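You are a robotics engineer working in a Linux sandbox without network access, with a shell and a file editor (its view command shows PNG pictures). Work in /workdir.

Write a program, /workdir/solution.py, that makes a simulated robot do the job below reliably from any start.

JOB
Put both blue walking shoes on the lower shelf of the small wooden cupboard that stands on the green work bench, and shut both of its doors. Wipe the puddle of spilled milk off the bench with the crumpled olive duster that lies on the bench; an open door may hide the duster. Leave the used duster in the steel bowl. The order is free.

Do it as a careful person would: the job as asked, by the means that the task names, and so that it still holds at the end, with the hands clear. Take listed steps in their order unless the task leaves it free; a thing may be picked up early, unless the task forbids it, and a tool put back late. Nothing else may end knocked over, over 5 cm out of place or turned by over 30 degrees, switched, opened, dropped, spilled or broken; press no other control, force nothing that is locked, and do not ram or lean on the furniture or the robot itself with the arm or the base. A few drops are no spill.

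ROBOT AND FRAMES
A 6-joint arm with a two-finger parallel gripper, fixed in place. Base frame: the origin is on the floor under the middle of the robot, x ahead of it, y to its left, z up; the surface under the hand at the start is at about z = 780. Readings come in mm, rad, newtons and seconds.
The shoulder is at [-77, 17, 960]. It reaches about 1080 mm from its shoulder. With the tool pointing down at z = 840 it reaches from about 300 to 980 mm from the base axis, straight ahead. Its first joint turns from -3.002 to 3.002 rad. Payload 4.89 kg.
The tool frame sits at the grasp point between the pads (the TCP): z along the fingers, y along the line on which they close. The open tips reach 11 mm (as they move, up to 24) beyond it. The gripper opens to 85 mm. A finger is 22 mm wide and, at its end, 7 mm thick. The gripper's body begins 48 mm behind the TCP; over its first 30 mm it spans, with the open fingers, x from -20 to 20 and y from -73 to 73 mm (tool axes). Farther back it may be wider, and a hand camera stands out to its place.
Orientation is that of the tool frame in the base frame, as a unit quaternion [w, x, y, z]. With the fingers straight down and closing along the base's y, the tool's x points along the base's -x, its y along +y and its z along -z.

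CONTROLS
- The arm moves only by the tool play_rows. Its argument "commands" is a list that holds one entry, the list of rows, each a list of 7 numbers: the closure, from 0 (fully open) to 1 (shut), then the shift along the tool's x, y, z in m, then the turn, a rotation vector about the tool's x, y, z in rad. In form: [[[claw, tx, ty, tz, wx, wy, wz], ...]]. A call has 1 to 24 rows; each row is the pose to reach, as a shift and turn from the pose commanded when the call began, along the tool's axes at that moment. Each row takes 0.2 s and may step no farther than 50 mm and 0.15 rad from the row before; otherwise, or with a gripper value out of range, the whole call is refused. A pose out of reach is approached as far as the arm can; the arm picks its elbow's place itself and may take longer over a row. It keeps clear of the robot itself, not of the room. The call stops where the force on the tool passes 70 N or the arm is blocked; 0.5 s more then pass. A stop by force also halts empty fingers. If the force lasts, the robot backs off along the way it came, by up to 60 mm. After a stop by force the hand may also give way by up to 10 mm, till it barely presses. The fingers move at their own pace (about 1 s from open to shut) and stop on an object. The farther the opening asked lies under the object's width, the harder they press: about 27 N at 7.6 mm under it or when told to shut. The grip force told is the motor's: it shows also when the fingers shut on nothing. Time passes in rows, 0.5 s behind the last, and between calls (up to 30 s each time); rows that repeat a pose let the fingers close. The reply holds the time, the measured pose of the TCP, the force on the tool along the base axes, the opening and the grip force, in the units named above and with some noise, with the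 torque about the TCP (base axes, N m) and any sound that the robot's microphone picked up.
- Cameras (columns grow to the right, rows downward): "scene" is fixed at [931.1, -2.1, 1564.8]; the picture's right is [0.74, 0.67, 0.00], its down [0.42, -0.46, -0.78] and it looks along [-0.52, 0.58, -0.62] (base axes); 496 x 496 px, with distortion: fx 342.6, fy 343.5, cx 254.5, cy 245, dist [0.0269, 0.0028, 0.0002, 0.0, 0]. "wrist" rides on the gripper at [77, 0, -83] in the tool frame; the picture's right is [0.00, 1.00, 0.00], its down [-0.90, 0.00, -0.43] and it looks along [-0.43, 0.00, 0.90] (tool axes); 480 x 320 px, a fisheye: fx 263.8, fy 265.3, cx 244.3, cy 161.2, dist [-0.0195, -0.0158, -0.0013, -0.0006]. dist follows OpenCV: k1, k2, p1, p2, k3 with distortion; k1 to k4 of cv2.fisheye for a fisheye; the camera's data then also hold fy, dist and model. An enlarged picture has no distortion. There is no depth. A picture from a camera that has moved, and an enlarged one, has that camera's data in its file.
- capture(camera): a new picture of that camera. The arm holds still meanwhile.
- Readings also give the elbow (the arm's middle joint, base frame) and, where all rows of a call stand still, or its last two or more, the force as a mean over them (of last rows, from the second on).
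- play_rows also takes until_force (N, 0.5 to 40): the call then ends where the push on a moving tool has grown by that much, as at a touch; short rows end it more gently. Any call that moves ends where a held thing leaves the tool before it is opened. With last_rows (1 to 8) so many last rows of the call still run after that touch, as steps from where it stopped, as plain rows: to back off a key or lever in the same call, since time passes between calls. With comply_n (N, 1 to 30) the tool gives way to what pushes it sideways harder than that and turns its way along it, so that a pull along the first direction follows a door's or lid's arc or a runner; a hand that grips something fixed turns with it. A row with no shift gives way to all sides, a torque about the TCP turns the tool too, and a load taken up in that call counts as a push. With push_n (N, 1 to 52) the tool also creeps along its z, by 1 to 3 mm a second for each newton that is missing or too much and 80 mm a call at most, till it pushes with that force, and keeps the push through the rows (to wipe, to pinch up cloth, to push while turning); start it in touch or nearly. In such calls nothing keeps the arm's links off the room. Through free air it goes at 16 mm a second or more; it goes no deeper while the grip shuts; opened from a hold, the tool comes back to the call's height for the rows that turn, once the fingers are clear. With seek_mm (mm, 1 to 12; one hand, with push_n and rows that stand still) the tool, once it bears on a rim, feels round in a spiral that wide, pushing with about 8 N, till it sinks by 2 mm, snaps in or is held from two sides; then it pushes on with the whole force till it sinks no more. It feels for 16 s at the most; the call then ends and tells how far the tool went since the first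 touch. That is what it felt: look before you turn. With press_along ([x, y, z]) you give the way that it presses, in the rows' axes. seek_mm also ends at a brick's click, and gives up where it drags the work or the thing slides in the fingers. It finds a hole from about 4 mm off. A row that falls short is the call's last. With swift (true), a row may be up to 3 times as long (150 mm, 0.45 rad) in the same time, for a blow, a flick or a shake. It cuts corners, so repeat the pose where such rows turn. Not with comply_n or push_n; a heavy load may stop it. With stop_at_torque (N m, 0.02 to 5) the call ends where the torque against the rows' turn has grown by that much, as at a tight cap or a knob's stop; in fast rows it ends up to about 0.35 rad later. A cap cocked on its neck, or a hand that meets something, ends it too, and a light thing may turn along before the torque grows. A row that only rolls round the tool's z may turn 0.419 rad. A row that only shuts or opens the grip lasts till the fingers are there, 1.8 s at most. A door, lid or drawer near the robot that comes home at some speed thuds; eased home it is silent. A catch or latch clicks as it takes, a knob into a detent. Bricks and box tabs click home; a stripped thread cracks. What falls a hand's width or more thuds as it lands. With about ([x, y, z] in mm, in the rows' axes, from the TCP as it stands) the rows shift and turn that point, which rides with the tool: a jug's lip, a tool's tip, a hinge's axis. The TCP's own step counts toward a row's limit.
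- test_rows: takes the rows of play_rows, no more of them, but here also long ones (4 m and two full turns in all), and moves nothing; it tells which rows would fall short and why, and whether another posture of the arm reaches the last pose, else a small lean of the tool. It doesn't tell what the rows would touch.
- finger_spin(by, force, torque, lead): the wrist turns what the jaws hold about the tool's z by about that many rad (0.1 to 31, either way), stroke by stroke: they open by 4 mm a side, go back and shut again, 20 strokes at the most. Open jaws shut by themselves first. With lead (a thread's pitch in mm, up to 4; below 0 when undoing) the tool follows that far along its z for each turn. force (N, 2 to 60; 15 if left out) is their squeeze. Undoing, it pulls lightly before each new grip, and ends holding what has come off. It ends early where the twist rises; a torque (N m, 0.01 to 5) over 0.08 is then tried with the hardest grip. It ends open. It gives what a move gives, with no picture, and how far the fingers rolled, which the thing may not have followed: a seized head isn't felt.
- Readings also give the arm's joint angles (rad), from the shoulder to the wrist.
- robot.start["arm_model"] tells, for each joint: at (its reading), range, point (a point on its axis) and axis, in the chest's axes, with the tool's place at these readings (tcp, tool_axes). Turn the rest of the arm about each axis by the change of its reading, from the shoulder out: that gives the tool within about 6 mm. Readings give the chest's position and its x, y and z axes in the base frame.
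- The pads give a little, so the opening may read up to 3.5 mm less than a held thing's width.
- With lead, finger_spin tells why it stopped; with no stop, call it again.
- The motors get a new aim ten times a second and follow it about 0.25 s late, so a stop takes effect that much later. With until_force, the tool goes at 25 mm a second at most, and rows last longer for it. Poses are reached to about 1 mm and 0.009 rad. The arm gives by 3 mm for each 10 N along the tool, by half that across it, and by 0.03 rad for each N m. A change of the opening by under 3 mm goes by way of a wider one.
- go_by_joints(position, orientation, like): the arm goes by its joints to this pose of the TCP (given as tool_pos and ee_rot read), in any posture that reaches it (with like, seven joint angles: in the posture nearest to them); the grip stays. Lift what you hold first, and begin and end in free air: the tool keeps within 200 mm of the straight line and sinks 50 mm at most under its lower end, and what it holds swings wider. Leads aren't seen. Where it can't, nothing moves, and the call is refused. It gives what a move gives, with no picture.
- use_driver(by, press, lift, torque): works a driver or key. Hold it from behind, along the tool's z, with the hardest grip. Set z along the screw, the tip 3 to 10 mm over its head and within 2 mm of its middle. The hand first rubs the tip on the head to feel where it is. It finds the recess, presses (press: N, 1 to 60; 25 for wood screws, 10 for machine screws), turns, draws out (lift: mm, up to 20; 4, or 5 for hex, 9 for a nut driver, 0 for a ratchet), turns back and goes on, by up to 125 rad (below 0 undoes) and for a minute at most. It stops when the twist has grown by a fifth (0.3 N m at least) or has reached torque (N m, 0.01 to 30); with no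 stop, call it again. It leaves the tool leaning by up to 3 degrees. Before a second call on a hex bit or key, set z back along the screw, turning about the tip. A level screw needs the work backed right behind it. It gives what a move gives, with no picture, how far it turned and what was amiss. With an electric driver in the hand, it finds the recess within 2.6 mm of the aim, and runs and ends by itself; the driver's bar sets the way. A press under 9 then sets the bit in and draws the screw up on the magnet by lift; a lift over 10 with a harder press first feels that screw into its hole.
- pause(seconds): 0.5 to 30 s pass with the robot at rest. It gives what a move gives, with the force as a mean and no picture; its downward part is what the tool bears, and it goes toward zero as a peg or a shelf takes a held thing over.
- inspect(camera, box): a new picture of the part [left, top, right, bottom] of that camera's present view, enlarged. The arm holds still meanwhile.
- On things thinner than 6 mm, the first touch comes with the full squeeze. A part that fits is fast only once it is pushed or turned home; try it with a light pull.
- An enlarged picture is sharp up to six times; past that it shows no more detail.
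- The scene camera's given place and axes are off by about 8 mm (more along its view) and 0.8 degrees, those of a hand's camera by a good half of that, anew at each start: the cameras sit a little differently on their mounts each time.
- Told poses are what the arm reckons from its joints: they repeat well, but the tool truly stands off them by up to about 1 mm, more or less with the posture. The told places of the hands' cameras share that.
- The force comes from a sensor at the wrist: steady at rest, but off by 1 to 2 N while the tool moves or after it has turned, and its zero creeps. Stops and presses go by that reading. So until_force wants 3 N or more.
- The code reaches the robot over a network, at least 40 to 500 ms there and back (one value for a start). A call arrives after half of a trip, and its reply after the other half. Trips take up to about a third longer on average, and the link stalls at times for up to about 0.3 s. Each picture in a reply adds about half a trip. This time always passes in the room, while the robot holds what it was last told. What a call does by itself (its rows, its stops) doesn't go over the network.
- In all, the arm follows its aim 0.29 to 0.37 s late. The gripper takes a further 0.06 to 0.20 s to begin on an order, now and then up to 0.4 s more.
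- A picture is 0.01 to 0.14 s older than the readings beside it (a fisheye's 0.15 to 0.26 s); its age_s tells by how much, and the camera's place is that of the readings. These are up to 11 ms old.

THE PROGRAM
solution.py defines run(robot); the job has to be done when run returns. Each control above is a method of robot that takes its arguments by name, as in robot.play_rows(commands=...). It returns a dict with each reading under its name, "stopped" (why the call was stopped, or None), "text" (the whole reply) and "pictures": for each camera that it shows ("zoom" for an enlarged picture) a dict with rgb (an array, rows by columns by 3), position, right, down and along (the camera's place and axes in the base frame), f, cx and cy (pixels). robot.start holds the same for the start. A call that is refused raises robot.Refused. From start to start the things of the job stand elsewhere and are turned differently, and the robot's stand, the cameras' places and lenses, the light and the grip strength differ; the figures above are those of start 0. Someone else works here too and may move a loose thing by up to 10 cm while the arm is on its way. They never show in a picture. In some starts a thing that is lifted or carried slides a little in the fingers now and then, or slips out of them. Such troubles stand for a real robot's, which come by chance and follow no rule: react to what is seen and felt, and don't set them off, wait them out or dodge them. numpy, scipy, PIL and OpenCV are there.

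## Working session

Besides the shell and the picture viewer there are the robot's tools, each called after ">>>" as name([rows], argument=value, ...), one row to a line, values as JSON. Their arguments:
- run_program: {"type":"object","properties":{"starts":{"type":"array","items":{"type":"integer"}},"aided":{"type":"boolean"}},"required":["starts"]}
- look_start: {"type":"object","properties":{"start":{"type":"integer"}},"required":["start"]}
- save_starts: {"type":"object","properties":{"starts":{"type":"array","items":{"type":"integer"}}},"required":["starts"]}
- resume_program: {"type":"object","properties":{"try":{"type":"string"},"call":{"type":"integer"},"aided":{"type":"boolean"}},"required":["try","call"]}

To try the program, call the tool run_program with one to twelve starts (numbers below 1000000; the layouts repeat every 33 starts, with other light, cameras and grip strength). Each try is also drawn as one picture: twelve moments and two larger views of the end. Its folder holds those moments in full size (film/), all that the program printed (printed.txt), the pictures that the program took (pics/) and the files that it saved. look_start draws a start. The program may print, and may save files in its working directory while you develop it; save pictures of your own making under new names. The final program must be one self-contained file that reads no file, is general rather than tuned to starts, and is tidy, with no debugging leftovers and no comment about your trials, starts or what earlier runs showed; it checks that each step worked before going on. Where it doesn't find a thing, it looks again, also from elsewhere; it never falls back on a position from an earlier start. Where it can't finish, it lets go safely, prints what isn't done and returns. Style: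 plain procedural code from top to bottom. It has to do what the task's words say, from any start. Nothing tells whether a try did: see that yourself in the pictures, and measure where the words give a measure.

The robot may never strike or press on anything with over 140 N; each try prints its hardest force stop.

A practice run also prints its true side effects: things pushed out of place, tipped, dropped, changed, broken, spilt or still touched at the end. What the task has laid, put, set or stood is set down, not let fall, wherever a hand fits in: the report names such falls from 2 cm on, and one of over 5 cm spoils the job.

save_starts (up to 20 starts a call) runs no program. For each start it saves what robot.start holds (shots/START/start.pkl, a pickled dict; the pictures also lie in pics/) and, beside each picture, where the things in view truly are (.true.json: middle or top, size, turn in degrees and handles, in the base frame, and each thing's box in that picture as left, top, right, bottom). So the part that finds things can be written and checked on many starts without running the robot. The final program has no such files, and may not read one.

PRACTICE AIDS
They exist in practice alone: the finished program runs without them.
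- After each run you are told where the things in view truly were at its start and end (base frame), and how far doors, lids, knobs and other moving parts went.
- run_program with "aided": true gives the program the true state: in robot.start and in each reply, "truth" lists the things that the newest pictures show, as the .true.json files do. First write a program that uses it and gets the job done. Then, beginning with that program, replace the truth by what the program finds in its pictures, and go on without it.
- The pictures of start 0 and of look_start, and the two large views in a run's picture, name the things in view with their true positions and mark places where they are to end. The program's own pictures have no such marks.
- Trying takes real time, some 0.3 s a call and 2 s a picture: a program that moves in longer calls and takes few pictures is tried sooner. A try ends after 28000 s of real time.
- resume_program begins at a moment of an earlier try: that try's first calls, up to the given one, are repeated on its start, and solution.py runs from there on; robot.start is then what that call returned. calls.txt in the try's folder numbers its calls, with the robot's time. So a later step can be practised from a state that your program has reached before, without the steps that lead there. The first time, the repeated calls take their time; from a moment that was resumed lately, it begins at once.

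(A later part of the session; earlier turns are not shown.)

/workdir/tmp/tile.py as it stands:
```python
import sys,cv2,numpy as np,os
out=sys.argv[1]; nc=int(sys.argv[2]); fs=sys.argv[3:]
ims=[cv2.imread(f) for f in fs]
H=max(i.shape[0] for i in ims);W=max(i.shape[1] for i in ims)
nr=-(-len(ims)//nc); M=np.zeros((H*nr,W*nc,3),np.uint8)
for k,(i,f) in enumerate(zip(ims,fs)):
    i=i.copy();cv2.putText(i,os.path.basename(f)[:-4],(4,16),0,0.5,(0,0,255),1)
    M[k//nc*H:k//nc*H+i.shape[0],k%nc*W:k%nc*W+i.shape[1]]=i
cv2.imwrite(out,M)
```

```bash
cd /workdir && sed -n '/^def run/,$p' runs/006_start3/solution.py; sed -n '/^def run/,$p' runs/008_start3/solution.py; ls runs/008_start3/pics | grep png; cut -c1-200 runs/008_start3/printed.txt | head -50; python3 tmp/tile.py tmp/a.png 4 $(ls runs/008_start3/pics/*.png | tail -n +3)
```

```text
def run(robot):
    init(robot)
    T=robot.start['truth']
    o,A,yaw=frame(T)
    W=lambda u,v,z:o+A@np.array([u,v,z])
    Z=np.array([0,0,1.])
    def tip(side,a,r,off,h,z=1100,t=55):
        a=np.radians(a); d=np.array([-side*np.cos(a),-np.sin(a)]); n=np.array([side*np.sin(a),-np.cos(a)])
        q=np.array([side*270,0])+d*r+n*(9+off); R=tool_R(yaw+h,t,False)
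        return W(q[0],q[1],z)-R[:,2]*22,R
    go(W(0,-420,1120),tool_R(yaw+90,45,False),1.0)
    for side,a0 in ((1,80),(-1,95)):
        p,R=tip(side,a0,330,35,90); go(p,R)
        p,R=tip(side,a0,248,30,90); go(p,R)
        zoom(p,80,'door')
        for a1,a2 in ((a0,50),(50,20),(20,8)):
            path([tip(side,a,248,5,90) for a in np.linspace(a1,a2,10)])
            zoom(S['p'],80,'door')
        p,R=tip(side,-4,248,0,90); go(p,R,step=4,until_force=10)
        print(A.T@(S['r']['tool_pos']-o+R[:,2]*22))
        zoom(S['p'],80,'door')
        p,R=tip(side,0,248,60,90); go(p,R)
        go(W(0,-420,1120),tool_R(yaw+90,45,False)); robot.capture(camera='wrist')
        zoom(W(0,0,1000),120,'door')
    d=[t for t in T if 'duster' in t['name']][0]; c=np.array(d['centre']);c[2]=780
    R=tool_R(yaw+100,0,False)
    go(c+Z*200,R,0.0); robot.capture(camera='wrist')
    go(c+Z*60); go(c+Z*15,step=8,until_force=8)
    zoom(c,50,'duster')
    go(c+Z*27); go(g=1.0,hold=3)
    zoom(c,50,'duster'); robot.capture(camera='wrist')
    go(c+Z*180,step=25)
    zoom(c+Z*80,50,'duster'); robot.capture(camera='wrist')
    go(W(-270,-410,960)); robot.capture(camera='wrist')
    zoom(S['p']-Z*80,50,'duster')
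def run(robot):
    init(robot); S['g']=1.0
    o=np.array([924,-80,0.]);yaw=-90;A=Rot.from_euler('z',yaw,degrees=True).as_matrix()
    W=lambda u,v,z:o+A@np.array([u,v,z])
    Z=np.array([0,0,1.])
    r=robot.capture(camera='scene'); robot.start['pictures']=r['pictures']
    R=tool_R(yaw+90,0,False)
    c=W(-245,-390,780)
    go(c+Z*170,R); 
    zoom(c,50,'olive')
    for rep in range(4):
        go(c+Z*170,R); sync()
        go(c+Z*40,step=25); sync()
        go(c+Z*15,step=8,until_force=4); sync()
        h=S['p'][2]-780
        P=[]; a=0
        while a<6*np.pi:
            rad=min(12+a*3.2,50); P.append((c+Z*h+rad*np.array([np.cos(a),np.sin(a),0]),R)); a+=min(0.6,12/rad)
        for i in range(0,len(P),24):
            path([(np.r_[p[:2],S['p'][2]],R) for p,_ in P[i:i+24]],push_n=4); sync()
        go(S['p']+Z*140,step=25); sync()
        go(c+Z*170+A@[0,150,0],R); sync()
        zoom(c,50,'olive')
    robot.capture(camera='wrist')
060_zoom.png
061_scene.png
063_zoom.png
076_zoom.png
088_zoom.png
100_zoom.png
111_zoom.png
112_wrist.png
t 88.1 pos [533.9, 165.4, 950.0] err [-0.1  0.4  0. ] [ 0.    -0.002  0.002] F [-0.4, 0.0, -1.2] T [0.01, -0.06, 0.01] w 4.8 9.7 q [0.07 0.1  0.   1.98 2.08 1.57 0.06]  [] []
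    [{'centre': [526.0, 161.0, 914.0], 'corners': [[585.0, 135.0, 892.0], [569.0, 217.0, 892.0], [451.0, 155.0, 892.0], [451.0, 112.0, 871.0]], 'top_z': 958.0, 'lies_open': 0.2}, {'centre': [581.0, 16
t 90.2 pos [533.8, 165.4, 950.1] err [-0.2  0.4  0.1] [-0.    -0.004  0.002] F [-0.7, 0.3, -1.1] T [-0.05, -0.11, 0.0] w 4.8 9.5 q [0.07 0.1  0.   1.98 2.08 1.57 0.06]  ['mean force: [-0.67, 0.37, -1.
t 92.5 pos [533.8, 164.7, 819.3] err [-0.2 -0.3 -0.7] [-0.     0.002  0.   ] F [-0.3, -0.2, -0.5] T [0.03, -0.07, 0.03] w 4.8 9.6 q [0.06 0.32 0.   2.13 2.45 1.57 0.06]  [] []
t 94.4 pos [534.5, 164.5, 806.2] err [ 0.5 -0.5 11.2] [ 0.    -0.002 -0.   ] F [-0.5, 0.3, 1.9] T [-0.04, -0.03, -0.03] w 4.8 9.9 q [0.06 0.35 0.   2.14 2.49 1.57 0.06] stopped in row 4: the force on 
t 100.3 pos [493.1, 151.1, 805.7] err [-0.4  1.4 -0.5] [0.002 0.004 0.002] F [-0.6, 3.8, 5.7] T [-0.07, -0.01, -0.01] w 4.8 9.8 q [0.04 0.27 0.   2.26 2.53 1.57 0.04]  [] []
t 106.3 pos [484.1, 165.3, 805.6] err [ 0.1  0.1 -0.1] [0.002 0.    0.004] F [0.5, 2.0, 3.2] T [0.02, 0.0, -0.03] w 4.8 9.9 q [0.07 0.26 0.   2.27 2.54 1.57 0.07]  [] []
t 110.0 pos [583.7, 161.4, 806.0] err [-0.3 -2.3  0.4] [-0.008 -0.002 -0.006] F [-0.5, -2.0, 3.8] T [-0.05, -0.07, -0.01] w 4.8 9.9 q [0.06 0.43 0.   2.   2.44 1.58 0.06]  [] []
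t 112.4 pos [583.3, 161.7, 944.8] err [-0.4  0.3 -1.2] [ 0.004 -0.002  0.   ] F [-0.4, 0.3, -1.4] T [-0.03, -0.04, -0.03] w 4.8 9.8 q [0.05 0.21 0.   1.87 2.08 1.58 0.06]  [] []
t 114.2 pos [684.0, 164.9, 948.7] err [ 0.  -0.1 -1.3] [0.002 0.008 0.004] F [-0.8, 0.4, -1.0] T [-0.1, -0.1, -0.04] w 4.8 9.8 q [0.05 0.42 0.   1.56 1.98 1.57 0.04]  [] []
    [{'centre': [676.0, 161.0, 908.0], 'corners': [[730.0, 166.0, 892.0], [709.0, 211.0, 900.0], [611.0, 139.0, 869.0], [617.0, 124.0, 854.0]], 'top_z': 953.0, 'lies_open': 0.14}, {'centre': [725.0, 1
t 116.8 pos [535.0, 165.4, 950.0] err [1.  0.4 0. ] [-0.    -0.008 -0.002] F [-0.2, 0.4, -0.6] T [-0.05, -0.04, -0.04] w 4.8 9.1 q [0.07 0.1  0.   1.99 2.09 1.57 0.07]  [] []
t 119.1 pos [533.2, 164.6, 820.0] err [-0.8 -0.4  0. ] [-0.002  0.004 -0.   ] F [-0.2, 0.2, 0.1] T [-0.01, -0.03, 0.01] w 4.8 9.6 q [0.06 0.32 0.   2.14 2.46 1.57 0.07]  [] []
t 121.0 pos [533.9, 164.7, 807.1] err [-0.1 -0.3 12.1] [-0.    -0.002  0.   ] F [-0.8, -0.1, 2.5] T [-0.01, 0.03, 0.0] w 4.8 9.7 q [0.06 0.35 0.   2.14 2.49 1.57 0.07] stopped in row 4: the force on t
t 127.0 pos [493.1, 150.7, 805.8] err [-0.4  1.  -1.3] [ 0.006 -0.002  0.   ] F [0.0, 2.3, 3.5] T [-0.02, -0.01, 0.0] w 4.8 9.8 q [0.04 0.27 0.   2.26 2.53 1.57 0.04]  [] []
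t 133.1 pos [484.7, 165.0, 805.7] err [ 0.7 -0.2 -0.1] [-0.006  0.004  0.   ] F [0.1, 1.6, 2.2] T [0.0, -0.01, -0.01] w 4.8 9.4 q [0.08 0.27 0.   2.26 2.53 1.58 0.08]  [] []
t 136.9 pos [583.7, 161.9, 805.6] err [-0.3 -1.8 -0.1] [-0.004 -0.002  0.002] F [-0.8, -1.9, 3.8] T [-0.03, -0.08, -0.01] w 4.8 9.4 q [0.05 0.43 0.   2.   2.44 1.57 0.05]  [] []
t 139.2 pos [583.1, 162.6, 944.8] err [-0.6  0.7 -0.8] [0.004 0.    0.   ] F [0.2, 0.3, -1.0] T [-0.05, 0.02, -0.03] w 4.8 9.3 q [0.05 0.21 0.   1.87 2.08 1.57 0.05]  [] []
t 141.0 pos [684.7, 164.4, 949.6] err [ 0.7 -0.6 -0.4] [-0.     0.002  0.002] F [-0.4, 0.3, -0.5] T [-0.05, -0.09, -0.03] w 4.8 10.2 q [0.05 0.42 0.   1.56 1.98 1.57 0.05]  [] []
    [{'centre': [678.0, 160.0, 909.0], 'corners': [[723.0, 131.0, 906.0], [722.0, 200.0, 908.0], [641.0, 180.0, 888.0], [627.0, 117.0, 852.0]], 'top_z': 954.0, 'lies_open': 0.14}, {'centre': [730.0, 1
t 143.7 pos [533.4, 166.0, 949.8] err [-0.6  1.  -0.2] [ 0.    -0.004 -0.006] F [0.1, 0.2, -0.2] T [-0.03, 0.03, -0.01] w 4.8 9.7 q [0.07 0.1  0.   1.99 2.08 1.57 0.07]  [] []
t 145.9 pos [533.8, 165.1, 820.6] err [-0.2  0.1  0.6] [-0.002  0.006 -0.002] F [-0.5, 0.4, -0.5] T [-0.05, -0.07, 0.01] w 4.8 9.7 q [0.07 0.32 0.   2.13 2.44 1.57 0.07]  [] []
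t 147.9 pos [534.2, 165.1, 808.1] err [ 0.2  0.1 13.1] [-0.    -0.002  0.   ] F [-0.2, -0.3, 2.5] T [0.05, 0.01, 0.01] w 4.8 9.7 q [0.07 0.35 0.   2.14 2.48 1.57 0.07] stopped in row 4: the force on t
t 153.8 pos [493.1, 150.4, 805.9] err [-0.4  0.7 -2.2] [ 0.006 -0.002  0.004] F [-0.3, 1.2, 3.2] T [0.09, 0.02, 0.01] w 4.8 9.4 q [0.04 0.27 0.   2.26 2.54 1.56 0.03]  [] []
t 159.8 pos [484.6, 165.2, 806.0] err [ 0.6 -0.   0.1] [-0.002  0.002  0.004] F [0.7, 1.0, 3.3] T [0.17, 0.07, -0.03] w 4.8 8.9 q [0.07 0.27 0.   2.26 2.53 1.57 0.07]  [] []
t 163.6 pos [584.1, 161.6, 806.0] err [ 0.1 -2.1  0. ] [-0.006  0.    -0.006] F [0.4, -2.7, 3.9] T [0.11, 0.1, -0.02] w 4.8 9.9 q [0.05 0.43 0.   2.   2.44 1.58 0.06]  [] []
t 166.1 pos [583.5, 161.8, 945.2] err [-0.6  0.2 -0.8] [ 0.004 -0.002  0.   ] F [0.6, -0.2, -0.7] T [0.06, 0.09, -0.03] w 4.8 9.8 q [0.05 0.21 0.   1.87 2.08 1.57 0.06]  [] []
t 167.8 pos [683.7, 165.0, 949.5] err [-0.3  0.  -0.5] [-0.002  0.002 -0.004] F [-0.6, -1.0, -0.1] T [0.15, -0.12, 0.01] w 4.8 10.1 q [0.05 0.42 0.   1.56 1.98 1.57 0.05]  [] []
    [{'centre': [679.0, 161.0, 908.0], 'corners': [[730.0, 148.0, 901.0], [697.0, 204.0, 904.0], [637.0, 175.0, 889.0], [641.0, 115.0, 851.0]], 'top_z': 955.0, 'lies_open': 0.13}, {'centre': [721.0, 1
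t 170.4 pos [534.0, 164.4, 949.6] err [ 0.  -0.6 -0.4] [-0.002 -0.004  0.006] F [0.5, 0.4, 0.2] T [-0.05, 0.09, -0.03] w 4.8 9.8 q [0.06 0.1  0.   1.98 2.08 1.57 0.06]  [] []
t 172.8 pos [533.8, 165.4, 820.1] err [-0.2  0.4  0.1] [-0.     0.006 -0.   ] F [0.6, -0.2, 0.3] T [0.01, 0.07, 0.03] w 4.8 9.6 q [0.07 0.32 0.   2.13 2.44 1.57 0.06]  [] []
t 174.8 pos [534.3, 165.5, 807.2] err [ 0.3  0.5 12.2] [0. 0. 0.] F [-0.3, -0.4, 1.8] T [0.03, 0.01, -0.01] w 4.8 9.5 q [0.07 0.35 0.   2.13 2.48 1.57 0.06] stopped in row 4: the force on the tool cha
t 180.7 pos [493.8, 150.6, 806.3] err [ 0.3  0.9 -0.9] [ 0.008 -0.004 -0.004] F [-0.1, 2.6, 5.3] T [0.08, -0.02, -0.02] w 4.8 9.6 q [0.03 0.27 0.   2.26 2.54 1.56 0.04]  [] []
t 186.6 pos [483.9, 165.6, 806.6] err [-0.1  0.4  0.3] [ 0.    -0.002  0.006] F [0.3, 1.7, 2.7] T [0.0, 0.0, -0.04] w 4.8 9.8 q [0.07 0.26 0.   2.27 2.53 1.57 0.07]  [] []
t 190.4 pos [583.8, 161.0, 806.2] err [-0.2 -2.7 -0.4] [-0.008  0.006 -0.002] F [-0.5, -2.6, 3.6] T [0.05, -0.01, -0.02] w 4.8 9.8 q [0.05 0.43 0.   2.   2.43 1.58 0.06]  [] []
t 192.7 pos [583.1, 161.5, 945.7] err [-0.7  0.5 -0.5] [ 0.004 -0.002 -0.   ] F [0.0, -0.2, -0.7] T [0.02, 0.0, -0.04] w 4.8 9.3 q [0.05 0.21 0.   1.86 2.07 1.57 0.06]  [] []
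t 194.4 pos [684.1, 165.1, 949.7] err [ 0.1  0.1 -0.3] [-0.002  0.002 -0.002] F [-0.1, -0.4, -1.0] T [0.05, -0.02, -0.01] w 4.8 10.2 q [0.05 0.42 0.   1.56 1.98 1.57 0.05]  [] []
    [{'centre': [678.0, 162.0, 908.0], 'corners': [[729.0, 158.0, 908.0], [693.0, 203.0, 904.0], [630.0, 167.0, 874.0], [652.0, 111.0, 857.0]], 'top_z': 955.0, 'lies_open': 0.13}, {'centre': [704.0, 1
```

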